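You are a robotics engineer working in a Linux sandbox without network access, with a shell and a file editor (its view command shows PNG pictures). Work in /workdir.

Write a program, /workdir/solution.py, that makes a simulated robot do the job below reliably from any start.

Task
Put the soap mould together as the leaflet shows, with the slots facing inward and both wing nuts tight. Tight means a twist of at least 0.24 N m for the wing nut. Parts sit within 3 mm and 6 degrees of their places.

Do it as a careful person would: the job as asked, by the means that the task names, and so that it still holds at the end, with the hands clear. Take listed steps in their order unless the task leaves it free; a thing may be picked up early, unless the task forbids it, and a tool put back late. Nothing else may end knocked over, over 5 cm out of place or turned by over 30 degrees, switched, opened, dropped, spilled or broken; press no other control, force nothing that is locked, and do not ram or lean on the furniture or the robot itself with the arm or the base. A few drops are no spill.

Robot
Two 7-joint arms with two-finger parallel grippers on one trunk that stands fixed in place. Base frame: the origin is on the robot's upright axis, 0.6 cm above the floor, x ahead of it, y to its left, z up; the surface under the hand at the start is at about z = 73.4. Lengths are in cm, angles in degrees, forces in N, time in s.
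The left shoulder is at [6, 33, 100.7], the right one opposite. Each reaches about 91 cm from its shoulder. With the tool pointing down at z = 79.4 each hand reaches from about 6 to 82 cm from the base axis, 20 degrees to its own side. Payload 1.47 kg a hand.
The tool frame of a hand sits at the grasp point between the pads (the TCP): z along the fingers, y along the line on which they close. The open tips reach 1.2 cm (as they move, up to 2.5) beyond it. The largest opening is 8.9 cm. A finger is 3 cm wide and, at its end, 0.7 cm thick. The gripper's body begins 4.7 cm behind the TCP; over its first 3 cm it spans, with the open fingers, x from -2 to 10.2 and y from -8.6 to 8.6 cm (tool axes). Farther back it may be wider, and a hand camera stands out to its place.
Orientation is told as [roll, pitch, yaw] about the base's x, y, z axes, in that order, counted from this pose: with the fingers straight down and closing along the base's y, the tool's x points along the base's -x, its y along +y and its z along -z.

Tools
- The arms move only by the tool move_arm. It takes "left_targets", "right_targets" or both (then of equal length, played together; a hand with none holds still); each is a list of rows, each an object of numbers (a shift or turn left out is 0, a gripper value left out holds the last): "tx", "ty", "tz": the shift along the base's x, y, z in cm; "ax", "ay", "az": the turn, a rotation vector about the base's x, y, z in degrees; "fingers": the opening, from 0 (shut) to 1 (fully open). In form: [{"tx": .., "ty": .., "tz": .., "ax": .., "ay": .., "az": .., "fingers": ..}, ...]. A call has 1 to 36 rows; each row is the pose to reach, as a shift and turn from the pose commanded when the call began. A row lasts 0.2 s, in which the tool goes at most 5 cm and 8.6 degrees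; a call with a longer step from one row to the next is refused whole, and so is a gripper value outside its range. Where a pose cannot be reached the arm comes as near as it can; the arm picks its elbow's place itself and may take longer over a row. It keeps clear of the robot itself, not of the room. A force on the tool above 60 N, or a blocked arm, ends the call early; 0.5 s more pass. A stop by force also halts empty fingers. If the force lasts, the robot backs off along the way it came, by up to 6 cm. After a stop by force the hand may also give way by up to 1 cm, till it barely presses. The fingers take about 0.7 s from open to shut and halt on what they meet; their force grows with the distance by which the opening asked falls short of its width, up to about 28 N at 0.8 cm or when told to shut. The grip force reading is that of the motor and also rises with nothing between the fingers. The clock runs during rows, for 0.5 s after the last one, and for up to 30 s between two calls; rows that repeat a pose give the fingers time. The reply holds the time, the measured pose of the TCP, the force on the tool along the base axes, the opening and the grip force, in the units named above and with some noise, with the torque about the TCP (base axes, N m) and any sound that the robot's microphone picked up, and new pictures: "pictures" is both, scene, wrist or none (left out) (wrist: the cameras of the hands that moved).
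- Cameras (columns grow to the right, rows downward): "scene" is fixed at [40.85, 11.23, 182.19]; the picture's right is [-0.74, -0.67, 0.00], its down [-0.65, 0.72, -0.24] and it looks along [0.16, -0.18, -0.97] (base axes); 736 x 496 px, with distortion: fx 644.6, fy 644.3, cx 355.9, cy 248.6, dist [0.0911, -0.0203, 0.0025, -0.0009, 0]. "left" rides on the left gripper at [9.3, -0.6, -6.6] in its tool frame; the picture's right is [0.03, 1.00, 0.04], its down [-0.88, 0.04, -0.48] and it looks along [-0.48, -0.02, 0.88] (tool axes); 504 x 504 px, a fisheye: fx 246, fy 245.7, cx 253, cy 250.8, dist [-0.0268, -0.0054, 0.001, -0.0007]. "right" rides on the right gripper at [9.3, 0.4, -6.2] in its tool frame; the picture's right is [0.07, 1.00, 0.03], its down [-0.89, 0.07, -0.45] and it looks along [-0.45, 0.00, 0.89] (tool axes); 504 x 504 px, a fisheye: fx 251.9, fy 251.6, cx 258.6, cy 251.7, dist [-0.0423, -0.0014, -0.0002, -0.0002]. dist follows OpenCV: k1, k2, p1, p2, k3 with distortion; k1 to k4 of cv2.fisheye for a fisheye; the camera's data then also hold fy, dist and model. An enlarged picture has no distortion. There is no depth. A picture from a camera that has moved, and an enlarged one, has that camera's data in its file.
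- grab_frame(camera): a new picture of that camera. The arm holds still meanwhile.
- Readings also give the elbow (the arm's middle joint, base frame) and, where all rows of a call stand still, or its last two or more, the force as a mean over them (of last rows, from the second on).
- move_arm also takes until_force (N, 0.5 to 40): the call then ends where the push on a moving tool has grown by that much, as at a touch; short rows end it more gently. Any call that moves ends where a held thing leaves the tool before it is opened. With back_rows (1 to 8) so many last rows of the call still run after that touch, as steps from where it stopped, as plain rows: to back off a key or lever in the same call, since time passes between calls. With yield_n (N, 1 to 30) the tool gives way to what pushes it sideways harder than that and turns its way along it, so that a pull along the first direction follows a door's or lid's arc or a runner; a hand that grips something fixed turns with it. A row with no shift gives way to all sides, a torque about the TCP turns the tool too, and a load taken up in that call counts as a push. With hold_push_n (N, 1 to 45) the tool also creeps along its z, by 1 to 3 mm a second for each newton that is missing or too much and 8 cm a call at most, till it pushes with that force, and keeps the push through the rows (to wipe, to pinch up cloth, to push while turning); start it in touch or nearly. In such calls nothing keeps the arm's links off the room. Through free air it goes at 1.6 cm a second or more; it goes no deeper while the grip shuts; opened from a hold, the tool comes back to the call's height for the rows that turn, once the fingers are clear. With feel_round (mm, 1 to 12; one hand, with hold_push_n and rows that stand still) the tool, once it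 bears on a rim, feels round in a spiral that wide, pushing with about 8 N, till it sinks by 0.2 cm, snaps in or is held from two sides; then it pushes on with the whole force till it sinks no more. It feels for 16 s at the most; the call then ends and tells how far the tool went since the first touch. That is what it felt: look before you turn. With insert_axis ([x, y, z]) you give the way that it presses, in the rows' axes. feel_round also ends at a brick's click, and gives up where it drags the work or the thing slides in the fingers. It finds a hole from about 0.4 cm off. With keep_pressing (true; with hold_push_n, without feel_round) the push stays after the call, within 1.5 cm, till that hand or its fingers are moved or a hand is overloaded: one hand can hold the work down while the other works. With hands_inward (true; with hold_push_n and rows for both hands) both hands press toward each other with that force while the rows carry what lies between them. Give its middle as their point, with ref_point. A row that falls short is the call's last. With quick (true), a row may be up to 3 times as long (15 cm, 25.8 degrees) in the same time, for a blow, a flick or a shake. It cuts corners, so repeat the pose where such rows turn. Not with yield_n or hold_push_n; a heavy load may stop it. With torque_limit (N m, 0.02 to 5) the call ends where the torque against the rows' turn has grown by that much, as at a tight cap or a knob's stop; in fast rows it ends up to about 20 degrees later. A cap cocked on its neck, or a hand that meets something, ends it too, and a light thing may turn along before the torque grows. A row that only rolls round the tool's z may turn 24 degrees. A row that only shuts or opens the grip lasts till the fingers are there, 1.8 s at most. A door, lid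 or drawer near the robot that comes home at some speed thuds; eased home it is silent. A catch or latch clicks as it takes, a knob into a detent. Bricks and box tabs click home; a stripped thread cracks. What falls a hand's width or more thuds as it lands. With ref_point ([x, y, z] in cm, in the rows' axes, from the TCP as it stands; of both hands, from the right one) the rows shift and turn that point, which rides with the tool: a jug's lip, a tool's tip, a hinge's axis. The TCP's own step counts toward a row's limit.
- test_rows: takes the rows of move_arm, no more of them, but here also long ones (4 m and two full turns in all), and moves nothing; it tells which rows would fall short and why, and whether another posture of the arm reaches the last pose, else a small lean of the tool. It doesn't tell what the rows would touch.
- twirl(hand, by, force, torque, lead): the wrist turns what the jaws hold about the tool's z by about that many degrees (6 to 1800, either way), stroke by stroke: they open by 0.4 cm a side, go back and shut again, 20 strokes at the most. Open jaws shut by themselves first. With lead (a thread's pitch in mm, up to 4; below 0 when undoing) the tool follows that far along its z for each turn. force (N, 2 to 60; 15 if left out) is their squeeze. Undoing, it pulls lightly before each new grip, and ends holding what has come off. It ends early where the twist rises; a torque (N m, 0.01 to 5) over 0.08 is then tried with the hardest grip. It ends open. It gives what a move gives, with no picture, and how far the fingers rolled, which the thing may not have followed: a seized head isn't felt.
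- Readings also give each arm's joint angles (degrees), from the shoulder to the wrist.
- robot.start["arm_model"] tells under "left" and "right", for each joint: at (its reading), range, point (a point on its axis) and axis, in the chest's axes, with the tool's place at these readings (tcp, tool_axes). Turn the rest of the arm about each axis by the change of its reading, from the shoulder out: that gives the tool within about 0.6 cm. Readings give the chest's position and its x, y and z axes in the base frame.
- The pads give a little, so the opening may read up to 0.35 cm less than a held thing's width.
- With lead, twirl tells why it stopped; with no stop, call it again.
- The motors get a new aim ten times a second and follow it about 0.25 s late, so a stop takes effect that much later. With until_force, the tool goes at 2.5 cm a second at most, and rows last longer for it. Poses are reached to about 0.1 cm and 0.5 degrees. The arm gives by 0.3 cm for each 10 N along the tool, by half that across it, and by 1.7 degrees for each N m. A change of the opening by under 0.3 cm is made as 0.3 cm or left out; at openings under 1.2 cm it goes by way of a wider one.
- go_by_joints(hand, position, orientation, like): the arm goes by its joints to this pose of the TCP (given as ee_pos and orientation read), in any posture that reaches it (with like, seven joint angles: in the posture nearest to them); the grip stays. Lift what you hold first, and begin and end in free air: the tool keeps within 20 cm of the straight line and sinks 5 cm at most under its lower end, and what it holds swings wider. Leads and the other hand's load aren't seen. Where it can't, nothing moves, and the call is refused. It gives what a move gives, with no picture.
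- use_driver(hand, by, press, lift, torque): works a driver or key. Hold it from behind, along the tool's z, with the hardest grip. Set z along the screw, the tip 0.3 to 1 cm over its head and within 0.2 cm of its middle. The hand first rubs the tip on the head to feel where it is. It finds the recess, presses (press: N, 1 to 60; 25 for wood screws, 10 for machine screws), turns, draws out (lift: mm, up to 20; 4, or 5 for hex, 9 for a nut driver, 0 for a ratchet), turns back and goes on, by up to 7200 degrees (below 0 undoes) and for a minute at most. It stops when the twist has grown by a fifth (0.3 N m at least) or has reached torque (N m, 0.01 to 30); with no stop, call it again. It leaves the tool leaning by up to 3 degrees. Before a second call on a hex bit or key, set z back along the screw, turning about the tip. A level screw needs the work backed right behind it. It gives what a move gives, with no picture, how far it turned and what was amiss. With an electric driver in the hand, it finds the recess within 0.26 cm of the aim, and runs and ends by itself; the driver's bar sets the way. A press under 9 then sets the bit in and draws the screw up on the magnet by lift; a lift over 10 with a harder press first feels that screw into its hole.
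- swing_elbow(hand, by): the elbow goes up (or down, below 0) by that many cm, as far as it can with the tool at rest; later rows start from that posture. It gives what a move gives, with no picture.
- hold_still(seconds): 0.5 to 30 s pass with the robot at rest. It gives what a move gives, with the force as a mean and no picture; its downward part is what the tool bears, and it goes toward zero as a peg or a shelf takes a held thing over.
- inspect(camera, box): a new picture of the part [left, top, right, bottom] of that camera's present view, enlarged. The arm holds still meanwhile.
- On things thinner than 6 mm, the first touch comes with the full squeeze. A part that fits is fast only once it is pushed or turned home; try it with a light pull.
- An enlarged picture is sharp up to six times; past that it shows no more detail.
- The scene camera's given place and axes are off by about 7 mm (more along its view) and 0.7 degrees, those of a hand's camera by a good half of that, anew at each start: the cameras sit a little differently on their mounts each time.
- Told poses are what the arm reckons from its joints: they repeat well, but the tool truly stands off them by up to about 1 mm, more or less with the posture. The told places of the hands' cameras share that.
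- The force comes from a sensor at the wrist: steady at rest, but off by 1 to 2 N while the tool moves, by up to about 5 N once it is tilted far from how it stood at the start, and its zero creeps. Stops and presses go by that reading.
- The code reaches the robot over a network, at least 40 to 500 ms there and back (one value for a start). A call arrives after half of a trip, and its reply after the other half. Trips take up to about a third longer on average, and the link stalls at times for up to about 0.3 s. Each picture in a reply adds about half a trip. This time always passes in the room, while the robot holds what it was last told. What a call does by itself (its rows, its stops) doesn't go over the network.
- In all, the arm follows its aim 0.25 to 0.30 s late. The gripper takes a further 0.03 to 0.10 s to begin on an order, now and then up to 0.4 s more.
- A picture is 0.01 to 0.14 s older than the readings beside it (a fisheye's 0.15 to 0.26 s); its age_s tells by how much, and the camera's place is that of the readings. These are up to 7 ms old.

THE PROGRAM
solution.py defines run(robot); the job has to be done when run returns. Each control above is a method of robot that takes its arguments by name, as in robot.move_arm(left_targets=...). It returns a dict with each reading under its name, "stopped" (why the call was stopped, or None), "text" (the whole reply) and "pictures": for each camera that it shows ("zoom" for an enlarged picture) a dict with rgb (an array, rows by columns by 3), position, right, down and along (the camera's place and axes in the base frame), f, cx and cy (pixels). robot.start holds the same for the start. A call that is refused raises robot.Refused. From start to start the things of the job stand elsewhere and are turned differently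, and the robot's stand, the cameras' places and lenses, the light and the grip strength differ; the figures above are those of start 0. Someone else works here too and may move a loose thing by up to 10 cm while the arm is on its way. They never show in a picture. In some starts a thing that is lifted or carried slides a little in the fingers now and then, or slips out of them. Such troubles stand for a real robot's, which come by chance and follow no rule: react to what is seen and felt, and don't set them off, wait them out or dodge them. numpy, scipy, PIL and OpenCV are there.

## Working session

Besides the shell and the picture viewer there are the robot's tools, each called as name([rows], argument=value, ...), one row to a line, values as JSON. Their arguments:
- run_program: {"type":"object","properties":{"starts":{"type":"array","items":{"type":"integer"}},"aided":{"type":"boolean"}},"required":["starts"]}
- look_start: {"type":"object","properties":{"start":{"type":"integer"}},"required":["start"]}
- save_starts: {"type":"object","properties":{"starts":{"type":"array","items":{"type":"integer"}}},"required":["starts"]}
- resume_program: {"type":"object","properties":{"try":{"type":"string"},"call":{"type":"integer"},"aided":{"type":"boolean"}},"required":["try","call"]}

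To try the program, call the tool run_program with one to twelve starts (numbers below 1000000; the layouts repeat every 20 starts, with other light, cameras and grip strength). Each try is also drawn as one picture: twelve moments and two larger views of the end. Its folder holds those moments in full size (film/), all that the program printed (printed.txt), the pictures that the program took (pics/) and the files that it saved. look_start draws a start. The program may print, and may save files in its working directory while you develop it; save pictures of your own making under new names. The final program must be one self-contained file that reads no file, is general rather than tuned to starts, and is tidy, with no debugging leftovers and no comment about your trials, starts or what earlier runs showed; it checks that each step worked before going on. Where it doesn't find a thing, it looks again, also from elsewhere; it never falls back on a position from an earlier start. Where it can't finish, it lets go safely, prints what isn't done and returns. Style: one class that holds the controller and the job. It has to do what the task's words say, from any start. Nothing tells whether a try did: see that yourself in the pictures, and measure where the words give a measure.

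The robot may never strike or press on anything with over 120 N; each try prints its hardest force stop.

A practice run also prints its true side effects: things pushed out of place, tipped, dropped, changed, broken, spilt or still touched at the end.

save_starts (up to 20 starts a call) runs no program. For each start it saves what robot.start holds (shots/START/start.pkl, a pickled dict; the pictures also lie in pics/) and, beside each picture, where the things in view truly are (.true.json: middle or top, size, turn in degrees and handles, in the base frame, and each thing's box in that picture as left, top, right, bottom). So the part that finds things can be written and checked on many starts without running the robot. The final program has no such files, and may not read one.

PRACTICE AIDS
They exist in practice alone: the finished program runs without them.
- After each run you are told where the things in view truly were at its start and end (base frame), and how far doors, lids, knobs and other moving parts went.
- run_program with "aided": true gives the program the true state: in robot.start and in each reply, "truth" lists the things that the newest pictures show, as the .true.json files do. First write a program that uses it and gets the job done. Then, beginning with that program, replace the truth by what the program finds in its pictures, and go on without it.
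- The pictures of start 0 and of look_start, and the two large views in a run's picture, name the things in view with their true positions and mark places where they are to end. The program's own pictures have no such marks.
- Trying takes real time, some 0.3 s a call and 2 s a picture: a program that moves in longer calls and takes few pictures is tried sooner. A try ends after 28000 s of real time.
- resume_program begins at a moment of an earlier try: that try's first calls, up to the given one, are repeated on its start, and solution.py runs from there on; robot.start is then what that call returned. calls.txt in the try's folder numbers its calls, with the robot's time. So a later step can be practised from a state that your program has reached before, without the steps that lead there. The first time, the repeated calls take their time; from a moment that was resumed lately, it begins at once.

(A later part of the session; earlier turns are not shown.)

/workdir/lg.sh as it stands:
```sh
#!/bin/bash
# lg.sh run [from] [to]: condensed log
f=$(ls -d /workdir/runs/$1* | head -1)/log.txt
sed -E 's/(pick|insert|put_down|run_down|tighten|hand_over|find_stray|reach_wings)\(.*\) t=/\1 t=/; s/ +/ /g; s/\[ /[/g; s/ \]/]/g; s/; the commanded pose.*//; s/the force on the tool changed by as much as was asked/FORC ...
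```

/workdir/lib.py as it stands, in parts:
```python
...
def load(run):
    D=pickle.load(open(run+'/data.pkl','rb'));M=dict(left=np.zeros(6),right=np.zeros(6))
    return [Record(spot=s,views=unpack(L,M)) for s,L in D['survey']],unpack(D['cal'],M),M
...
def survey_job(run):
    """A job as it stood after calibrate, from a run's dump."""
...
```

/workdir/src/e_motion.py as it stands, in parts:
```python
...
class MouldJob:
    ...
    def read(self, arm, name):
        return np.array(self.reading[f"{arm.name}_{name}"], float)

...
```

```bash
cd /workdir && ./lg.sh 021_start1 | grep -v "set_fingers\|adjust" | cut -c1-150 | head -130
```

```text
1: take_stock() t=0 call=0
2: find_base() t=66 call=47
3: find_base -> None base<[52.37 -4.9 73.38][-.2 -.5 103.6]> 1.005
4: feel_base() t=66 call=47
5: ! 52 stopped in row 14 (right hand): FORCE
6: play short <[52.36 -4.92 74.52][. . -148.8]> at <[52.37 -4.91 78.87][.2 -.2 -148.7]> [-.5 -.2 1.3] [9.9 30. 23.1 110.5 -17.1 43. 11.6]
7: feel_base -> None base<[52.37 -4.9 74.23][-.2 -.5 103.6]>
8: calibrate() t=89 call=53
20: calibrate -> None table 74.27 scale .9861 [-.08 .49 .2 .3 .18 .38] [-.36 -.11 -.28 .15 .4 .04] base<[51.69 -4.59 74.27][-. -.1 103.3]>
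21: take_stock -> None base<[51.69 -4.59 74.27][-. -.1 103.3]>
22:board rack<[66.71 -2.85 74.26][.7 .1 91.1]>
23:board<[69.48 -2.8 75.02][-.7 -.1 -88.9]>
24:board<[63.96 -2.9 75.08][-.7 -.1 -88.9]>
25:plate rack<[69.14 25.84 74.28][. -. 130.8]>
26:end board<[74.3 19.87 74.87][. -. 130.8]>
27:end board<[63.99 31.82 74.87][. -. 130.8]>
28:divider<[71.72 22.85 74.87][. -. 130.8]>
29:divider<[69.14 25.84 74.87][. -. 130.8]>
30:divider<[66.57 28.83 74.87][. -. 130.8]>
31:yoke<[67.51 -46.87 74.28][. .4 103.]>
32:yoke<[59.03 -37.51 74.27][. -.1 155.7]>
33:wing nut<[39.97 -21.56 75.04][90. -. -16.]>
34:wing nut<[46.15 -32.31 75.04][90. -. -28.5]>
35:leaflet<[83. -2.75 74.27][. . -15.7]>
36: place(board) t=214 call=110
37: choose -> [board<[63.96 -2.9 75.08][-.7 -.1 -88.9]> plan(right w0 pt[. . 4.7] at<[64.03 -2.89 81.01][-.7 -. -88.9]> to<[48.48 -5.36 81.58][. .1 -7
38: pick t=214 call=110
39: saw v37 board rack 3 .60/1 moved [-.08 -.14 .07] [-.1 -.1 .1] TRUE [-.06 .03 -.23]
41: insert t=279 call=122
42: saw v40 base 1 .76/1 moved [-.05 -.02 .05] [-.2 . -.2] TRUE [-.01 .04 -.15]
43: saw v41 board 1 .63/4 moved [.02 -.07 .] [-.3 -.3 .2] TRUE [-.04 .07 -.18]
44: lower -> -.114 entry .79 short -.20 F [-.5 -.5 1.9] off [-.02 .01] [-.16 .12 .12]
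46: saw v43 base 2 .69/1 moved [. -.04 .01] [. -. .] TRUE [-.05 .03 -.12]
47: seated? [v42 v43 v44] .70 [.02 -.01 -.08] [.3 .1 -.] TRUE [-.04 -.02 -.27]
48: place(board) t=303 call=139
49: choose -> [board<[69.62 -2.87 75.14][.1 .1 -88.9]> plan(right w0 pt[. . 4.7] at<[69.62 -3.14 81.29][-.1 -10. 91.1]> to<[54.91 -3.62 81.81][-. -9.9
50: pick t=303 call=139
51: saw v46 board rack 2 .50/3 moved [.05 -.03 .01] [-.4 -.3 -.] TRUE [-.08 -.02 -.17]
53: insert t=330 call=151
54: saw v49 base 2 .72/1 moved [-.03 -. -.05] [-.1 -. .] TRUE [-.05 .06 -.06]
55: saw v50 board 1 .58/4 moved [-.03 . .06] [-.1 .5 .1] TRUE [-.05 .01 -.2]
56: lower -> .0343 entry .79 short -.20 F [-.7 -.6 3.5] off [-. .04] [-.11 .02 .03]
58: saw v52 base 3 .71/1 moved [-.01 -.02 -.02] [-.1 . .1] TRUE [-.06 .06 -.08]
59: seated? [v51 v52 v53] .67 [.03 -.02 -.01] [-.3 -.2 .] TRUE [.02 .01 -.25]
60: place(end board) t=364 call=171
61: choose -> [end board<[63.99 31.82 74.87][. -. 130.8]> plan(left w0 pt[. -2.15 4.35] at<[65.6 33.2 80.94][-. . -139.2]> to<[51.13 7.29 82.5][. .1 -
62: pick t=364 call=171
63: saw v55 plate rack 6 .66/1 moved [-.04 .1 -.02] [.3 -.2 .1] TRUE [.09 -.05 -.14]
65: insert t=399 call=184
66: saw v58 base 3 .67/1 moved [.09 .05 -.07] [.4 -.1 .1] TRUE [-.03 -.02 -.04]
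67: saw v59 end board 1 .49/22 moved [-.02 .01 .09] [.2 -.1 .1] TRUE [.02 .04 -.25]
68: lower -> 1.83 entry 5.03 short 1.80 F [. -.3 -.1] off [.01 -.] [.03 .28 -.03]
70: saw v61 base 4 .67/1 moved [.01 .03 -.07] [.5 -. .1] TRUE [-.05 -.03 -.03]
71: seated? [v60 v61 v62] .56 [.01 .06 .07] [.1 -1.4 .3] TRUE [.08 .03 -.04]
72: place(end board) t=426 call=201
73: choose -> [end board<[74.26 19.78 74.82][.3 -.2 130.9]> plan(left w0 pt[. 2.15 4.35] at<[72.42 18.16 81.12][.2 -10. 40.8]> to<[52.11 -16.61 82.68]
74: pick t=426 call=201
75: saw v64 plate rack 5 .63/1 moved [.03 .05 -.04] [-.1 .1 -.] TRUE [.15 -.04 -.11]
77: insert t=446 call=211
78: saw v67 base 4 .60/1 moved [-. .15 -.09] [-.2 -.1 .1] TRUE [.11 .02 -.01]
79: saw v68 end board 1 .49/22 moved [.02 .03 .06] [1.5 .2 .1] TRUE [.03 -.06 -.18]
80: lower -> 2.11 entry 5.03 short 2.10 F [-.1 -.5 -.2] off [-.44 -.] [-.06 -.12 .21]
82: saw v70 base 5 .60/1 moved [-.02 -.05 -.07] [-.3 -.2 .2] TRUE [.08 .05 -.04]
83: seated? [v69 v70 v71] .59 [-.07 .03 .1] [-.1 -1.4 -.2] TRUE [-.02 -.16 .01]
84: place(divider) t=475 call=229
85: choose -> [divider<[66.47 28.72 74.82][-.1 .1 130.8]> plan(left w0 pt[. . 6.] at<[66.46 28.72 82.48][.1 . -139.2]> to<[51.59 -4.58 84.04][-.3 .2 -
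86: pick t=475 call=229
87: saw v73 plate rack 4 .71/1 moved [-.02 -.05 -.] [.2 -.1 .1] TRUE [.09 -.06 -.16]
89: insert t=499 call=241
90: saw v76 base 5 .72/1 moved [.04 -.08 -.04] [.2 -.1 -.5] TRUE [-.01 . -.07]
91: saw v77 divider 1 .65/2 moved [-.03 .06 .09] [. . -.3] TRUE [.09 -.05 -.23]
92: ! 250 stopped in row 32 (left hand): FORCE
93: play short <[51.74 -4.57 83.82][-.1 -.5 -167.]> at <[51.78 -4.63 84.15][.1 -.4 -167.]> [-.2 -.4 .8] [44.8 31.3 -6.6 95.5 4.6 53.7 49.4]
94: lower -> .132 entry 5.03 short -.20 F [-.2 -.4 .8] off [.02 .07] [-.23 .09 .01]
96: saw v79 base 6 .66/1 moved [-.03 .03 -.04] [.3 -.2 -.] TRUE [-.02 .04 -.07]
97: seated? [v78 v79 v80] .65 [.04 .01 .08] [.2 -.2 .4] TRUE [.08 -.07 -.16]
98: place(divider) t=524 call=257
99: choose -> [divider<[69.11 25.76 74.86][.2 -.1 130.9]> plan(left w0 pt[. . 6.] at<[69.14 25.76 82.53][-.1 . -139.1]> to<[50.45 .92 84.09][-.2 -.1 -
100: pick t=524 call=257
101: saw v82 plate rack 3 .71/1 moved [-.01 .01 .02] [.2 -.2 -.1] TRUE [.08 -.04 -.18]
103: insert t=542 call=268
104: saw v85 base 6 .58/1 moved [.03 -.01 -.01] [.2 . .1] TRUE [-.04 . -.09]
105: saw v86 divider 1 .65/2 moved [-.04 . .13] [.4 -.1 -.1] TRUE [-.02 -.02 -.24]
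106: ! 278 stopped in row 32 (left hand): FORCE
107: play short <[50.39 .98 83.79][.1 .7 -167.1]> at <[50.36 .99 84.12][. .7 -167.]> [-.2 -.7 .6] [41.9 22.9 -6.5 108.8 2.7 48. 47.1]
108: lower -> .13 entry 5.03 short -.20 F [-.2 -.7 .6] off [-.02 -.02] [.07 .03 -.07]
110: saw v88 base 7 .67/1 moved [.03 .04 -.05] [.3 -. .] TRUE [-.02 -.03 -.06]
111: seated? [v87 v88 v89] .60 [.01 .01 .08] [.2 -.3 .2] TRUE [.08 .03 -.15]
112: place(divider) t=569 call=286
113: choose -> [divider<[71.7 22.76 74.87][.2 -.2 130.9]> plan(left w0 pt[. . 6.] at<[71.46 22.53 82.76][.2 -10. 40.8]> to<[52.73 -10.25 84.28][. -9.9
114: pick t=569 call=286
115: saw v91 plate rack 2 .70/1 moved [.03 .11 .02] [-.1 .1 -.1] TRUE [.19 . -.18]
117: insert t=588 call=296
118: saw v94 base 7 .62/1 moved [-.03 .14 -.01] [.1 . -.] TRUE [.1 .03 -.1]
119: saw v95 divider 1 .59/2 moved [-.01 -.04 .05] [-.6 .3 -.2] TRUE [.07 -. -.22]
120: lower -> .0667 entry 5.03 short -.20 F [.6 . 4.2] off [-.06 -.04] [.21 -.1 -.05]
122: saw v97 base 8 .64/1 moved [-.02 -.04 -.06] [-. . -.] TRUE [.06 .04 -.04]
123: seated? [v96 v97 v98] .69 [.03 .01 .04] [.2 . -.] TRUE [.15 -.01 -.14]
124: place(yoke) t=615 call=313
125: choose -> [yoke<[59.03 -37.51 74.27][. -.1 155.7]> plan(right w0 pt[. . 1.9] at<[59.04 -37.52 78.14][-.1 . -114.3]> to<[54.78 -18.03 84.11][. .1 
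126: pick t=615 call=313
127: saw v100 yoke 1 .66/1 moved [-.05 -.02 .11] [-.5 -. -.2] TRUE [-.08 .03 -.27]
129: insert t=657 call=327
130: saw v103 base 8 .58/1 moved [-.03 -.1 -.] [.3 -.4 -.3] TRUE [-.07 .07 -.11]
131: saw v104 yoke 1 .57/2 moved [.02 .05 -.04] [.3 -.2 .1] TRUE [-.03 -.05 -.17]
132: ! 337 stopped in row 27 (right hand): FORCE
133: play short <[54.9 -18.1 83.9][-.2 .1 -167.2]> at <[54.94 -18.1 84.18][. .5 -167.2]> [-.3 .1 .9] [14.3 16.8 2.8 117.7 -1.2 45. 5.1]
134: lower -> .0776 entry 2.66 short -.20 F [-.3 .1 .9] off [.04 .01] [-.16 .37 .03]
136: saw v106 base 9 .56/1 moved [.01 .02 .03] [.3 -.4 .] TRUE [-.08 .09 -.13]
137: seated? [v105 v106 v107] .59 [.05 .01 .03] [-.6 . -.] TRUE [.01 . -.2]
138: place(yoke) t=681 call=344
139: choose -> [yoke<[67.51 -46.87 74.28][. .4 103.]> plan(right w0 pt[. . 1.9] at<[67.51 -46.84 78.15][.4 -. -167.]> to<[48.73 8.69 84.29][-.4 -.3 -1
140: pick t=681 call=344
141: saw v109 yoke 1 .72/1 moved [-.02 -.02 .09] [-.4 -.2 .1] TRUE [-.03 -.02 -.25]
143: insert t=700 call=354
144: saw v112 base 9 .65/1 moved [.1 -.05 .01] [.1 . .5] TRUE [-.11 -.03 -.11]
145: saw v113 yoke 1 .53/22 moved [-.02 .06 -.06] [.4 .1 .2] TRUE [-.01 .03 -.22]
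146: lower -> -.0598 entry 2.66 short -.20 F [-.4 .1 2.7] off [.04 -.02] [.02 .03 .03]
148: saw v115 base 10 .60/1 moved [.01 .02 -.01] [.2 .1 -.] TRUE [-.11 -.05 -.1]
149: seated? [v114 v115 v116] .52 [.03 -. -.03] [-.3 .3 .1] TRUE [.08 -.04 -.25]
150: place(wing nut) t=728 call=371
151: choose -> [wing nut<[39.97 -21.56 75.04][90. -. -16.]> plan(right w0 pt[. . 1.7] at<[39.37 -23.65 77.31][-. -40. 74.]> to<[54. -46.05 76.94][-. 4
152: pick t=728 call=371
153: saw v118 wing nut 1 .62/1 moved [.16 .01 -.03] [. -1.7 .2] TRUE [-.11 -.01 -.15]
155: put_down t=750 call=381
156: ! 384 stopped in row 18 (right hand): FORCE
157: play short <[54. -46.02 76.72][. 39.9 90.]> at <[54.06 -46. 77.07][-.3 39.8 89.8]> [.7 .7 .3] [-2.4 27. .6 121. -59. 48.6 135.4]
158: lower -> .149 entry .00 short -.20 F [.7 .7 .3] off [.08 -.06] [.17 -.13 .15]
160: choose -> [wing nut<[54.07 -48.07 74.27][-. -. .]> plan(right w0 pt[. . 1.7] at<[54.07 -48.07 77.27][. . -90.]> to<[55.02 -17.92 85.67][-.2 -.1 -
161: pick t=766 call=386
```

```bash
cd /workdir && ./lg.sh 021_start1 162 | grep -v "set_fingers\|adjust\|choose" | cut -c1-170 | head -70
```

```text
162: saw v120 wing nut 1 .65/1 moved [.03 .16 .03] [.6 -. -1.9] TRUE [-.09 .13 -.17]
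164: insert t=791 call=398
165: saw v123 base 10 .58/1 moved [-.19 .08 .01] [-.1 -.1 -.2] TRUE [-.08 .16 -.11]
166: saw v124 wing nut 1 .69/2 moved [-.02 -.02 .01] [-.2 .4 -.3] TRUE [-.08 .06 -.16]
167: ! 409 stopped in row 14 (right hand): FORCE
168: play short <[54.91 -18.19 85.42][.5 .7 -76.5]> at <[54.94 -18.19 86.24][.5 1. -76.4]> [-.3 -.3 .3] [-10.4 16.6 28.4 116.6 -9.1 48.5 -80.6]
169: lower -> .622 entry 1.28 short -.20 F [-.3 -.3 .3] off [-. .03] [-.01 .28 -.1]
171: saw v126 base 11 .52/1 moved [-.01 -.1 -.02] [-.1 -.2 -.2] TRUE [-.07 -.02 -.09]
172: seated? [v125 v126 v127] .61 [-.01 -.02 .08] [1. .2 .1] TRUE [-.05 . -.12]
173: place(wing nut) t=816 call=417
175: pick t=816 call=417
176: saw v129 wing nut 1 .59/1 moved [.07 .01 -.1] [.1 .3 .3] TRUE [-.16 -.01 -.15]
178: put_down t=836 call=427
179: ! 431 stopped in row 17 (right hand): FORCE
180: play short <[55.04 -34.34 76.72][. 39.9 120.]> at <[55.03 -34.32 77.09][. 39.9 119.9]> [.4 .4 .5] [-7.1 23.1 17.3 129.2 -79.3 44.1 135.9]
181: lower -> .166 entry .00 short -.20 F [.4 .4 .5] off [.09 .] [-.06 .03 .08]
184: pick t=854 call=433
185: saw v131 wing nut 1 .66/1 moved [.13 .07 .04] [.4 . -2.] TRUE [-.12 .06 -.18]
187: insert t=878 call=444
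188: saw v134 base 11 .56/1 moved [-.03 .01 .08] [. .4 .2] TRUE [-.05 -.03 -.18]
189: saw v135 wing nut 1 .69/2 moved [-.02 -.05 -.01] [-.1 .2 -.3] TRUE [-.09 .05 -.24]
190: ! 455 stopped in row 15 (right hand): FORCE
191: play short <[48.71 8.67 85.44][-. -.2 -46.4]> at <[48.73 8.69 86.32][-.2 .1 -46.5]> [-.3 -.5 .7] [27.4 31.9 20.8 92.8 -12.7 57.8 -81.3]
192: lower -> .681 entry 1.28 short -.20 F [-.3 -.5 .7] off [-. .03] [.17 .25 .06]
194: saw v137 base 12 .60/1 moved [.03 -.12 -.04] [-.2 . .3] TRUE [-.15 -.08 -.07]
195: seated? [v136 v137 v138] .65 [-.02 .01 -.03] [.8 -.6 .8] TRUE [-.01 -.06 -.21]
196: fasten() t=908 call=464
197: reach_wings t=916 call=466
198: saw v140 base 12 .58/1 moved [-.05 .16 -.02] [.5 .3 -.2] TRUE [-.03 -.03 -.09]
199: reach_wings t=934 call=475
200: saw v142 base 12 .54/1 moved [-.09 -.04 .07] [.1 -.3 -.4] TRUE [-.11 .08 -.17]
202: run_down t=954 call=483
205: ! 486 None left hand out of reach, approached as far as the arm can: row 7 (row 7: joint 7 at its end (1 is at the shoulder); short by .0 cm and 8.0 degrees)
206: play short <[48.67 8.63 87.25][. -. 43.8]> at <[48.66 8.54 87.23][.2 . 13.7]> [. -.6 -.3] [94.6 94.7 -109.3 113.2 86.5 109.6 175.3]
208: ! 489 None left hand out of reach, approached as far as the arm can: row 1 (row 1: joint 7 at its end (1 is at the shoulder); short by .0 cm and 19.0 degrees)
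209: play short <[48.88 8.57 87.34][.1 -.2 89.1]> at <[48.88 8.62 87.32][.2 .1 13.8]> [.1 .5 -.1] [93.7 95.7 -110.1 112.7 87.3 110.9 175.3]
211: ! 491 None left hand out of reach, approached as far as the arm can: row 1 (row 1: joint 7 at its end (1 is at the shoulder); short by .0 cm and 22.0 degrees)
212: play short <[48.88 8.6 87.32][-.2 -.1 -166.3]> at <[48.87 8.59 87.32][.2 .1 13.8]> [-.1 -.8 -.1] [93.8 95.7 -110.1 112.7 87.3 110.8 175.4]
214: ! 493 None left hand out of reach, approached as far as the arm can: row 1 (row 1: joint 7 at its end (1 is at the shoulder); short by .0 cm and 19.0 degrees)
215: play short <[48.88 8.6 87.32][.1 -.2 89.2]> at <[48.87 8.6 87.32][.2 .1 13.8]> [. -.1 -.1] [93.7 95.7 -110.1 112.7 87.3 110.8 175.4]
217: ! 495 None left hand out of reach, approached as far as the arm can: row 1 (row 1: joint 7 at its end (1 is at the shoulder); short by .0 cm and 22.0 degrees)
218: play short <[48.87 8.6 87.32][-.2 -.1 -166.3]> at <[48.87 8.6 87.32][.3 .1 13.8]> [-.1 -.9 -.3] [93.8 95.7 -110.1 112.7 87.3 110.8 175.4]
220: ! 498 None left hand out of reach, approached as far as the arm can: row 1 (row 1: joint 7 at its end (1 is at the shoulder); short by .0 cm and 19.0 degrees)
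221: play short <[48.86 8.5 87.36][.2 -.3 89.3]> at <[48.86 8.49 87.35][.3 .1 13.8]> [-.1 -.4 -.2] [92.8 98.4 -112. 112.6 89.2 113.5 175.5]
223: ! 500 None left hand out of reach, approached as far as the arm can: row 1 (row 1: joint 7 at its end (1 is at the shoulder); short by .0 cm and 22.0 degrees)
224: play short <[48.86 8.49 87.35][-.3 -.1 -166.3]> at <[48.86 8.49 87.35][.3 .1 13.8]> [-.2 -1. -.4] [92.8 98.4 -112. 112.6 89.2 113.5 175.5]
226: ! 502 None left hand out of reach, approached as far as the arm can: row 1 (row 1: joint 7 at its end (1 is at the shoulder); short by .0 cm and 19.0 degrees)
227: play short <[48.86 8.5 87.35][.2 -.3 89.3]> at <[48.86 8.5 87.35][.3 .1 13.9]> [-.2 -.1 -.2] [92.8 98.4 -112. 112.6 89.2 113.5 175.5]
229: ! 504 None left hand out of reach, approached as far as the arm can: row 1 (row 1: joint 7 at its end (1 is at the shoulder); short by .0 cm and 22.0 degrees)
230: play short <[48.86 8.5 87.35][-.3 -.1 -166.2]> at <[48.86 8.5 87.35][.3 .1 13.9]> [-.1 -.8 -.2] [92.8 98.4 -112. 112.6 89.2 113.5 175.5]
232: ! 506 None left hand out of reach, approached as far as the arm can: row 1 (row 1: joint 7 at its end (1 is at the shoulder); short by .0 cm and 19.0 degrees)
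233: play short <[48.86 8.5 87.35][.2 -.3 89.4]> at <[48.86 8.5 87.35][.3 .1 13.9]> [-.2 -.8 -.3] [92.8 98.4 -112. 112.6 89.2 113.5 175.5]
235: ! 508 None left hand out of reach, approached as far as the arm can: row 1 (row 1: joint 7 at its end (1 is at the shoulder); short by .0 cm and 22.0 degrees)
236: play short <[48.86 8.5 87.35][-.3 -.1 -166.2]> at <[48.86 8.5 87.35][.3 .1 13.9]> [-.2 -.9 -.4] [92.8 98.4 -112. 112.6 89.2 113.5 175.5]
238: ! 510 None left hand out of reach, approached as far as the arm can: row 1 (row 1: joint 7 at its end (1 is at the shoulder); short by .0 cm and 19.0 degrees)
239: play short <[48.86 8.5 87.35][.2 -.3 89.4]> at <[48.86 8.5 87.35][.3 .1 13.9]> [-.1 -.9 -.1] [92.8 98.4 -112. 112.6 89.2 113.5 175.5]
241: ! 512 None left hand out of reach, approached as far as the arm can: row 1 (row 1: joint 7 at its end (1 is at the shoulder); short by .0 cm and 22.0 degrees)
242: play short <[48.86 8.5 87.35][-.3 -.1 -166.2]> at <[48.86 8.5 87.35][.3 .1 13.9]> [-.2 -.8 -.2] [92.8 98.4 -112. 112.6 89.2 113.5 175.5]
244: ! 514 None left hand out of reach, approached as far as the arm can: row 1 (row 1: joint 7 at its end (1 is at the shoulder); short by .0 cm and 19.0 degrees)
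245: play short <[48.86 8.5 87.35][.2 -.3 89.4]> at <[48.86 8.5 87.35][.3 .1 13.9]> [-.2 -.8 -.2] [92.8 98.4 -112. 112.6 89.2 113.5 175.5]
247: ! 516 None left hand out of reach, approached as far as the arm can: row 1 (row 1: joint 7 at its end (1 is at the shoulder); short by .0 cm and 22.0 degrees)
248: play short <[48.86 8.5 87.35][-.3 -.1 -166.2]> at <[48.86 8.5 87.35][.3 .1 13.9]> [-.1 -.8 -.2] [92.8 98.4 -112. 112.6 89.2 113.5 175.5]
250: ! 518 None left hand out of reach, approached as far as the arm can: row 1 (row 1: joint 7 at its end (1 is at the shoulder); short by .0 cm and 19.0 degrees)
251: play short <[48.86 8.5 87.35][.2 -.3 89.4]> at <[48.86 8.5 87.35][.3 .1 13.9]> [-.2 -.8 -.2] [92.8 98.4 -112. 112.6 89.2 113.5 175.5]
253: ! 520 None left hand out of reach, approached as far as the arm can: row 1 (row 1: joint 7 at its end (1 is at the shoulder); short by .0 cm and 22.0 degrees)
254: play short <[48.86 8.5 87.35][-.3 -.1 -166.2]> at <[48.86 8.5 87.35][.3 .1 13.9]> [-.1 -.8 -.3] [92.8 98.4 -112. 112.6 89.2 113.5 175.5]
256: ! 522 None left hand out of reach, approached as far as the arm can: row 1 (row 1: joint 7 at its end (1 is at the shoulder); short by .0 cm and 19.0 degrees)
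257: play short <[48.86 8.5 87.35][.2 -.3 89.4]> at <[48.86 8.5 87.35][.3 .1 13.9]> [-.2 -.8 -.2] [92.8 98.4 -112. 112.6 89.2 113.5 175.5]
259: ! 524 None left hand out of reach, approached as far as the arm can: row 1 (row 1: joint 7 at its end (1 is at the shoulder); short by .0 cm and 22.0 degrees)
260: play short <[48.86 8.5 87.35][-.3 -.1 -166.2]> at <[48.86 8.5 87.35][.3 .1 13.9]> [-.2 -.9 -.1] [92.8 98.4 -112. 112.6 89.2 113.5 175.5]
```

View /workdir/runs/021_start1/film.png

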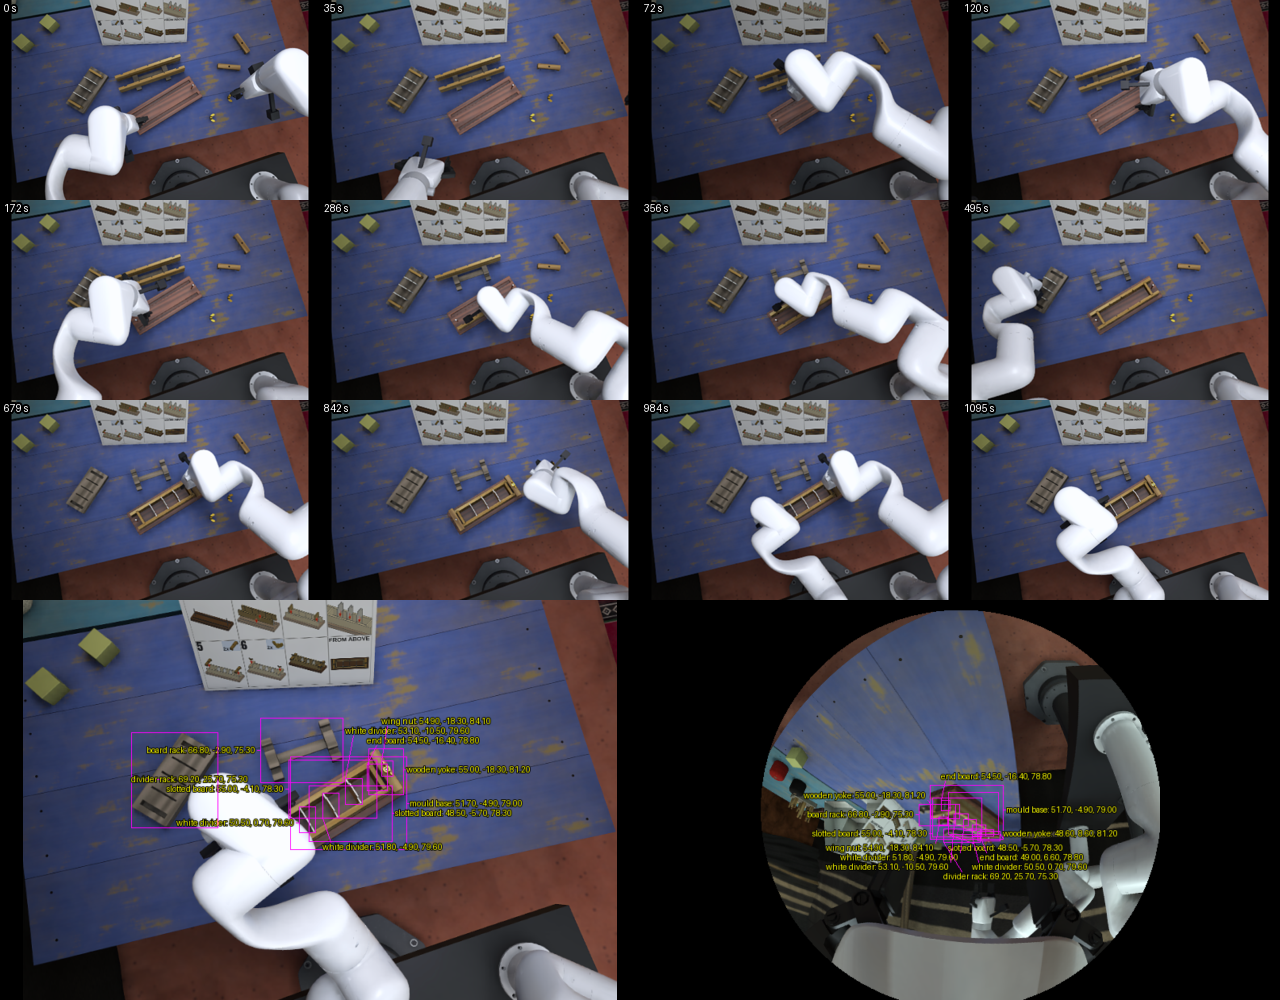

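```bash
cd /workdir && for s in 4 7 10; do echo == $s; ./lg.sh 021_start$s 18 | grep -v "set_fingers\|adjust\|choose\|^[0-9]*:[a-z]\|File\|\^\^" | cut -c1-150 | head -42; done
```

```text
== 4
20: calibrate -> None table 74.58 scale .9890 [-.86 -.14 .3 .08 .97 .32] [.18 -.59 -.47 -.21 .36 .21] base<[44.69 -3.48 74.58][. .8 80.6]>
21: take_stock -> None base<[44.69 -3.48 74.58][. .8 80.6]>
36: place(board) t=209 call=112
38: pick t=209 call=112
39: saw v37 board rack 3 .51/4 moved [.88 .24 .22] [-.4 .4 .] TRUE [-.6 -.8 -.19]
41: insert t=275 call=125
42: saw v40 base 1 .74/1 moved [.78 .24 .23] [-.5 .5 .1] TRUE [-.66 -.73 -.26]
43: saw v41 board 1 .59/24 moved [-.09 .48 .13] [.1 .1 -.] TRUE [-.56 -.84 -.31]
44: saw v44 base 1 .69/1 moved [-.02 -.07 .19] [-.7 .2 .1] TRUE [-.68 -.72 -.22]
45: saw v45 board 1 .58/4 moved [.04 .04 -.02] [.1 -.1 .] TRUE [-.59 -.75 -.37]
46: ! 141 stopped in row 20 (right hand): FORCE
47: play short <[40.78 -2.02 81.7][.5 .4 -99.2]> at <[40.74 -1.98 81.97][.6 .3 -99.4]> [-.1 .8 .] [37.4 11.9 4.4 129.1 -1.9 38.5 -37.4]
48: lower -> .0715 entry .79 short -.20 F [-.1 .8 .] off [.04 -.04] [-.11 -.07 .21]
50: saw v47 base 2 .69/1 moved [-.08 -.05 .22] [-.1 .4 -.1] TRUE [-.71 -.68 -.25]
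51: seated? [v46 v47] .76 [.02 -.03 -.05] [.7 -.1 -.1] TRUE [-.64 -.71 -.3]
52: place(board) t=304 call=148
54: pick t=304 call=148
55: NOT SEEN v50 board rack 2 .30/2 moved [. . .] [. . .] TRUE [. -.8 .03]
56: confirm -> False 
57: MISHAP it is not where it was
58: find_again(board<[59.96 -4.52 75.37][. -. -94.4]>) t=317 call=155
59: saw v52 board rack 2 .46/1 moved [.13 .29 -.16] [-.9 -. .2] TRUE [.29 -.95 .19]
60: fell_into_place(board<[59.67 -4.35 75.26][.9 . -94.2]>) t=337 call=161
61: fell_into_place -> False 
63: pick t=337 call=161
64: NOT SEEN v54 board rack 2 .24/3 moved [. . .] [. . .] TRUE [.29 -.95 .03]
65: confirm -> False 
66: MISHAP it is not where it was
67: find_again(board<[59.67 -4.35 75.37][. -. -94.2]>) t=361 call=169
68: saw v56 board rack 2 .47/2 moved [-.02 -.02 -.15] [-.9 -. -.] TRUE [.3 -.93 .18]
69: fell_into_place(board<[59.67 -4.37 75.27][.9 . -94.2]>) t=379 call=175
70: fell_into_place -> False 
72: pick t=379 call=175
73: saw v58 board rack 2 .39/3 moved [-1.33 .35 -.21] [.3 -3.5 -.1] TRUE [.75 .44 .25]
74: confirm -> False 
75: MISHAP it is not where it was
76: find_again(board<[59.21 -5.72 75.12][-.3 3.3 -94.1]>) t=401 call=182
77: NOT SEEN v60 board rack 2 .00/0 moved [. . .] [. . .] TRUE [.75 .44 .25]
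78: NOT SEEN v62 board rack 2 .00/0 moved [. . .] [. . .] TRUE [.75 .44 .25]
79: NOT SEEN v64 board rack 2 .00/0 moved [. . .] [. . .] TRUE [.75 .44 .25]
80: NOT SEEN v66 board rack 2 .00/0 moved [. . .] [. . .] TRUE [.75 .44 .25]
81: NOT SEEN v68 board rack 2 .00/0 moved [. . .] [. . .] TRUE [.75 .44 .25]
== 7
20: calibrate -> None table 73.99 scale .9675 [.09 .33 .2 -.03 -.9 -.22] [.05 .21 .16 -.25 -.08 .19] base<[40.66 -9.52 73.99][. .1 88.]>
21: take_stock -> None base<[40.66 -9.52 73.99][. .1 88.]>
36: place(board) t=224 call=114
38: pick t=224 call=114
39: saw v37 board rack 3 .53/1 moved [.04 .07 .02] [-. -. -.1] TRUE [.04 -.02 .03]
41: insert t=267 call=124
42: ! 127 stopped in row 9 (left hand): the held thing left the tool
43: MISHAP it slipped out of the fingers
44: find_again(board<[37.4 -9.38 82.12][. . -92.]>) t=275 call=128
45: ! 130 stopped in row 4 (left hand): the arm was blocked (hand on something outside)
46: play short <[32. 50. 101.99][. -35. -81.7]> at <[32.06 47.76 101.97][.3 -34.9 -83.2]> [.2 -.3 .3] [-25.8 -19.6 -21.3 129.2 20.2 91.4 48.8]
47: ! 131 None hardest press of base, trunk or arm so far: 69 N | stops so far: 1
48: ! 132 None hardest press of base, trunk or arm so far: 69 N | stops so far: 1
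49: ! 133 None hardest press of base, trunk or arm so far: 69 N | stops so far: 1
50: ! 134 None hardest press of base, trunk or arm so far: 69 N | stops so far: 1
51: ! 135 None hardest press of base, trunk or arm so far: 69 N | stops so far: 1
52: ! 136 None hardest press of base, trunk or arm so far: 69 N | stops so far: 1
53: ! 139 stopped in row 5 (left hand): the arm was blocked (hand on something outside)
54: play short <[32. 50. 101.99][-. -35. -81.7]> at <[32.06 48.82 101.99][.4 -34.9 -82.8]> [.4 .1 .7] [-26.2 -18.2 -22.2 127.9 20. 91.7 47.9]
55: ! 140 None hardest press of base, trunk or arm so far: 69 N | stops so far: 2
56: ! 141 None the left wrist leant on something, up to 5 N | hardest press of base, trunk or arm so far: 69 N | stops so far: 2
57: ! 142 None hardest press of base, trunk or arm so far: 69 N | stops so far: 2
58: ! 145 stopped in row 6 (left hand): the arm was blocked (hand on something outside)
59: play short <[32. 50. 101.99][. -35. -81.7]> at <[31.99 47.65 101.93][.1 -35.1 -83.]> [.3 .6 .3] [-25.8 -19.7 -21.3 129.4 20.2 91.6 48.9]
60: ! 146 None hardest press of base, trunk or arm so far: 69 N | stops so far: 3
61: ! 147 None hardest press of base, trunk or arm so far: 69 N | stops so far: 3
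62: ! 148 None hardest press of base, trunk or arm so far: 69 N | stops so far: 3
63: ! 149 None hardest press of base, trunk or arm so far: 69 N | stops so far: 3
64: find_stray t=324 call=151
65: saw v43 base 1 .53/1 moved [-.06 .08 -.16] [-. -.2 -.1] TRUE [.13 .09 .24]
66: saw v43 board rack 2 .59/1 moved [-.03 .08 -.11] [-. -. -.1] TRUE [.12 .02 .16]
67: NOT SEEN v43 board 1 .08/28 moved [. . .] [. . .] TRUE [.1 -.12 -6.77]
68: find_stray -> False 
69: ! 152 stopped in row 6 (left hand): the arm was blocked (hand on something outside)
70: play short <[32. 50. 101.99][-. -35. -81.8]> at <[31.9 47.54 101.93][. -35.3 -83.1]> [.3 .2 .7] [-25.8 -19.8 -21.3 129.5 20.2 91.7 48.9]
71: ! 153 None hardest press of base, trunk or arm so far: 84 N | stops so far: 4
72: ! 154 None hardest press of base, trunk or arm so far: 84 N | stops so far: 4
73: ! 155 None hardest press of base, trunk or arm so far: 84 N | stops so far: 4
74: ! 156 None hardest press of base, trunk or arm so far: 84 N | stops so far: 4
75: NOT SEEN v45 board 1 .00/0 moved [. . .] [. . .] TRUE [.1 -.12 -6.77]
76: ! 159 stopped in row 6 (left hand): the arm was blocked (hand on something outside)
77: play short <[32. 50. 101.99][-. -35. -81.8]> at <[31.92 47.53 101.98][.3 -35.4 -83.4]> [.4 -.1 .6] [-25.8 -19.8 -21.3 129.4 20.3 91.8 48.6]
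== 10
20: calibrate -> None table 74.26 scale .9896 [-.11 .06 .19 .22 .48 .17] [-.24 -.55 .05 .17 .18 -.06] base<[50.96 14.9 74.26][-. -. 111.8]>
21: take_stock -> None base<[50.96 14.9 74.26][-. -. 111.8]>
36: place(board) t=230 call=109
38: pick t=230 call=109
39: saw v37 board rack 3 .41/4 moved [-.13 .07 .14] [-.3 .5 -.3] TRUE [.03 .12 -.19]
40: confirm -> False 
41: MISHAP it is not where it was
42: find_again(board<[64.82 19.1 75.21][.3 -1. -74.9]>) t=289 call=119
43: saw v39 board rack 3 .51/1 moved [.02 .06 -.14] [.5 . .2] TRUE [.08 .11 -.05]
44: fell_into_place(board<[64.77 19.1 75.1][-.2 -1. -74.7]>) t=305 call=124
45: fell_into_place -> False 
47: pick t=305 call=124
48: saw v41 board rack 3 .42/4 moved [-.03 -.07 .12] [-.3 .4 -.2] TRUE [.01 .12 -.17]
49: confirm -> False 
50: MISHAP it is not where it was
51: find_again(board<[64.85 19.09 75.19][.4 -1. -74.9]>) t=328 call=132
52: saw v43 board rack 3 .50/1 moved [.01 .09 -.12] [.6 . .2] TRUE [.09 .12 -.05]
53: fell_into_place(board<[64.77 19.07 75.1][-.2 -1. -74.7]>) t=344 call=137
54: fell_into_place -> False 
56: pick t=344 call=137
57: saw v45 board rack 3 .41/4 moved [-.02 -.08 .13] [-.3 .4 -.2] TRUE [.01 .12 -.17]
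58: confirm -> False 
59: MISHAP it is not where it was
60: find_again(board<[64.85 19.11 75.2][.5 -1.1 -74.9]>) t=366 call=144
61: saw v47 board rack 3 .51/1 moved [.03 .11 -.14] [.5 . .2] TRUE [.11 .11 -.03]
62: fell_into_place(board<[64.75 19.1 75.08][-. -1.1 -74.7]>) t=382 call=149
63: fell_into_place -> False 
65: pick t=382 call=149
66: saw v49 board rack 3 .42/4 moved [-.02 -.12 .12] [-.3 .4 -.2] TRUE [. .1 -.17]
67: confirm -> False 
68: MISHAP it is not where it was
69: find_again(board<[64.79 19.15 75.2][.1 1.1 105.1]>) t=406 call=157
70: saw v51 board rack 3 .52/2 moved [-. .08 -.13] [.4 .1 .2] TRUE [.07 .12 -.03]
71: fell_into_place(board<[64.72 19.12 75.09][.5 1.2 105.3]>) t=422 call=162
72: fell_into_place -> False 
74: pick t=422 call=162
75: saw v53 board rack 3 .42/5 moved [-.01 -.05 .12] [-.4 .4 -.2] TRUE [.02 .11 -.17]
76: confirm -> False 
77: MISHAP it is not where it was
78: find_again(board<[64.83 19.11 75.19][.5 -1. -74.9]>) t=442 call=169
79: saw v55 board rack 3 .51/1 moved [.02 .07 -.14] [.6 . .2] TRUE [.08 .11 -.03]
80: fell_into_place(board<[64.77 19.1 75.09][-.2 -1.1 -74.7]>) t=458 call=174
```

View /workdir/runs/021_start7/film.png

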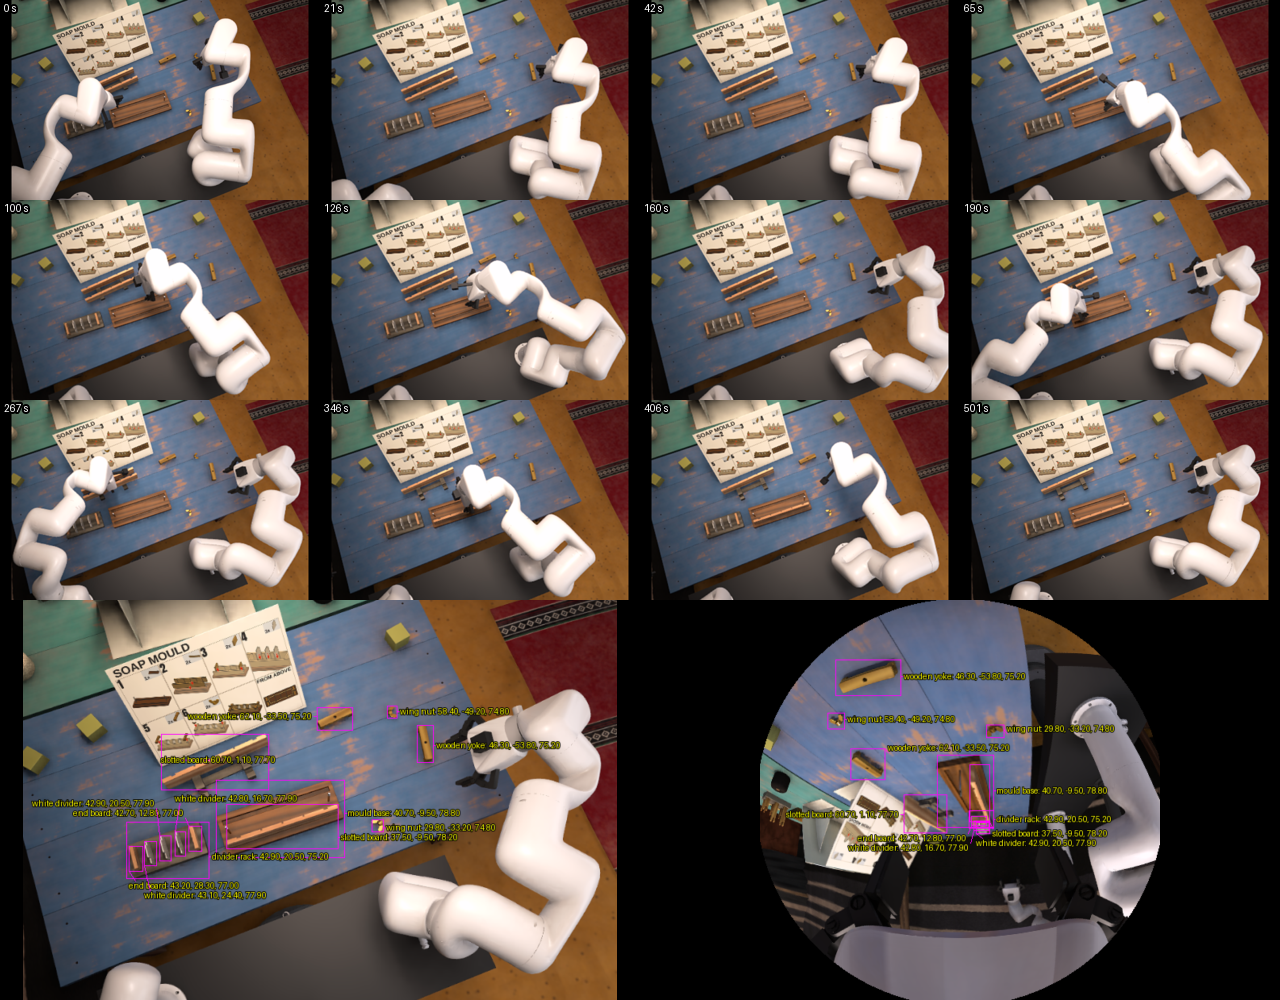

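```bash
cd /workdir && cat sv.py mont.py; python3 sv.py runs/021_start7 3 0.9 -raw 0 2 8 10 42 44
```

```text
# sv.py run cols scale [-raw|-before] view numbers...
exec(open('/workdir/lib.py').read())
D=dump(sys.argv[1]);ims=[];mode='after'
for a in sys.argv[4:]:
    if a.startswith('-'): mode=a[1:];continue
    n=int(a);v=views_of(D,[n])[0]
    im=v.bgr.copy() if mode=='raw' else overlay(v,things_of(event_of(D,n)[mode]))
    cv2.putText(im,a,(3,14),0,.5,(0,255,255),1);ims.append(im)
mont(ims,'/workdir/v/a.png',int(sys.argv[2]),float(sys.argv[3]))
import sys,cv2,numpy as np
def mont(files,out,cols=2,scale=1.0,label=True):
    ims=[cv2.imread(f) if isinstance(f,str) else f for f in files]
    if scale!=1: ims=[cv2.resize(i,None,fx=scale,fy=scale,interpolation=cv2.INTER_AREA if scale<1 else cv2.INTER_CUBIC) for i in ims]
    H=max(i.shape[0] for i in ims);W=max(i.shape[1] for i in ims)
    ims=[cv2.copyMakeBorder(i,0,H-i.shape[0],0,W-i.shape[1],0) for i in ims]
    if label:
        for i,f in zip(ims,files):
            if isinstance(f,str): cv2.putText(i,f.split('/')[-1][:-4],(3,12),0,.45,(0,255,255),1)
    while len(ims)%cols: ims.append(np.zeros_like(ims[0]))
    cv2.imwrite(out,np.vstack([np.hstack(ims[k:k+cols]) for k in range(0,len(ims),cols)]))
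if __name__=='__main__':
    mont(sys.argv[4:],sys.argv[1],int(sys.argv[2]),float(sys.argv[3]))
```

View /workdir/v/a.png

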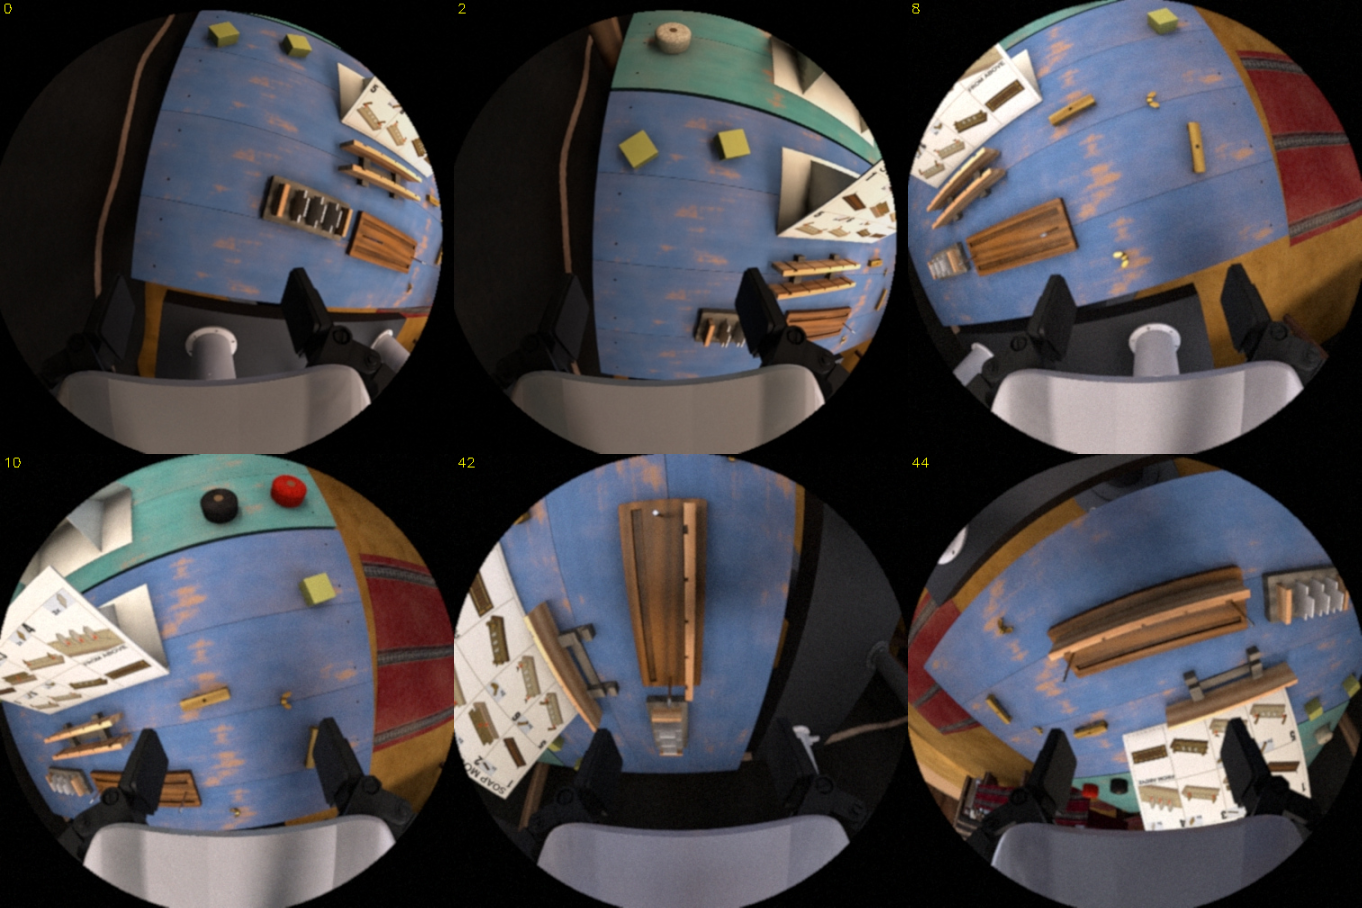

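```bash
cd /workdir && cat > t2.py <<'EOF'
exec(open('/workdir/lib.py').read())
np.set_printoptions(precision=0)
for run in sorted(glob.glob('runs/02[01]_*')):
    try: j,D=survey_job(run)
    except Exception as e: print(run,e);continue
    print(run[5:],' '.join(str(p) for p in j.chart.edge))
EOF
OMP_NUM_THREADS=1 python3 t2.py | sed 's/\. / /g; s/\.\]/]/g; s/  */ /g'; python3 - <<'EOF'
import pickle,glob,numpy as np
np.set_printoptions(precision=0,suppress=True)
for n in range(20):
    s=pickle.load(open(f'/workdir/shots/{n}/start.pkl','rb'));print(n,np.array(s['left_ee_pos']),np.array(s['left_elbow']),end='; ')
EOF
```

```text
020_start1 [ 28 -62] [40 63] [108 57] [108 -20] [100 -70] [ 80 -70]
020_start13 [30 70] [102 70] [104 -51] [ 38 -54] [ 32 -52]
020_start14 [ 36 -56] [44 70] [94 70] [108 66] [108 -60]
020_start2 [26 70] [98 70] [108 15] [108 -43] [ 40 -50]
020_start4 [ 20 -65] [ 18 -63] [ 18 -39] [26 61] [98 56] [ 89 -70] [ 52 -70]
020_start5 [30 65] [82 70] [102 66] [104 -50] [ 96 -59] [ 32 -60]
020_start6 [ 24 -64] [32 60] [104 56] [ 96 -70] [ 68 -70]
020_start7 [20 56] [92 56] [ 94 -70] [ 26 -70] [10 6]
021_start1 [ 28 -62] [40 64] [108 57] [108 -19] [100 -70] [ 80 -70]
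021_start10 [28 70] [101 70] [108 20] [108 -46] [ 43 -52]
021_start4 [ 18 -66] [ 16 -39] [26 62] [100 56] [ 90 -70] [ 26 -70]
021_start7 [20 56] [92 56] [ 94 -70] [ 22 -70] [10 6]
0 [ 44.  13. 101.] [  8.  34. 130.]; 1 [ 45.  11. 102.] [  8.  32. 130.]; 2 [ 39.  24. 107.] [  1.  42. 129.]; 3 [ 37.  58. 102.] [  4.  31. 130.]; 4 [ 38.  11. 108.] [  4.  38. 130.]; 5 [ 37.  13. 109.] [  2.  38. 130.]; 6 [ 44.  14. 105.] [  8.  36. 130.]; 7 [ 39.   4. 105.] [  7.  32. 130.]; 8 [ 38.  11. 111.] [  4.  37. 130.]; 9 [ 44.  13. 104.] [  8.  35. 130.]; 10 [ 45.  28. 111.] [ 12.  51. 123.]; 11 [ 46.   0. 103.] [ 14.  28. 129.]; 12 [ 38.   8. 110.] [  5.  34. 130.]; 13 [ 41.  22. 107.] [  5.  45. 128.]; 14 [ 38.  10. 109.] [  5.  36. 130.]; 15 [ 37.  13. 108.] [  2.  38. 130.]; 16 [ 44.  13. 104.] [  8.  35. 130.]; 17 [ 46.  -1. 106.] [ 14.  27. 129.]; 18 [ 44.  15. 106.] [  6.  36. 130.]; 19 [ 41.  22. 105.] [  5.  46. 128.]; 
```

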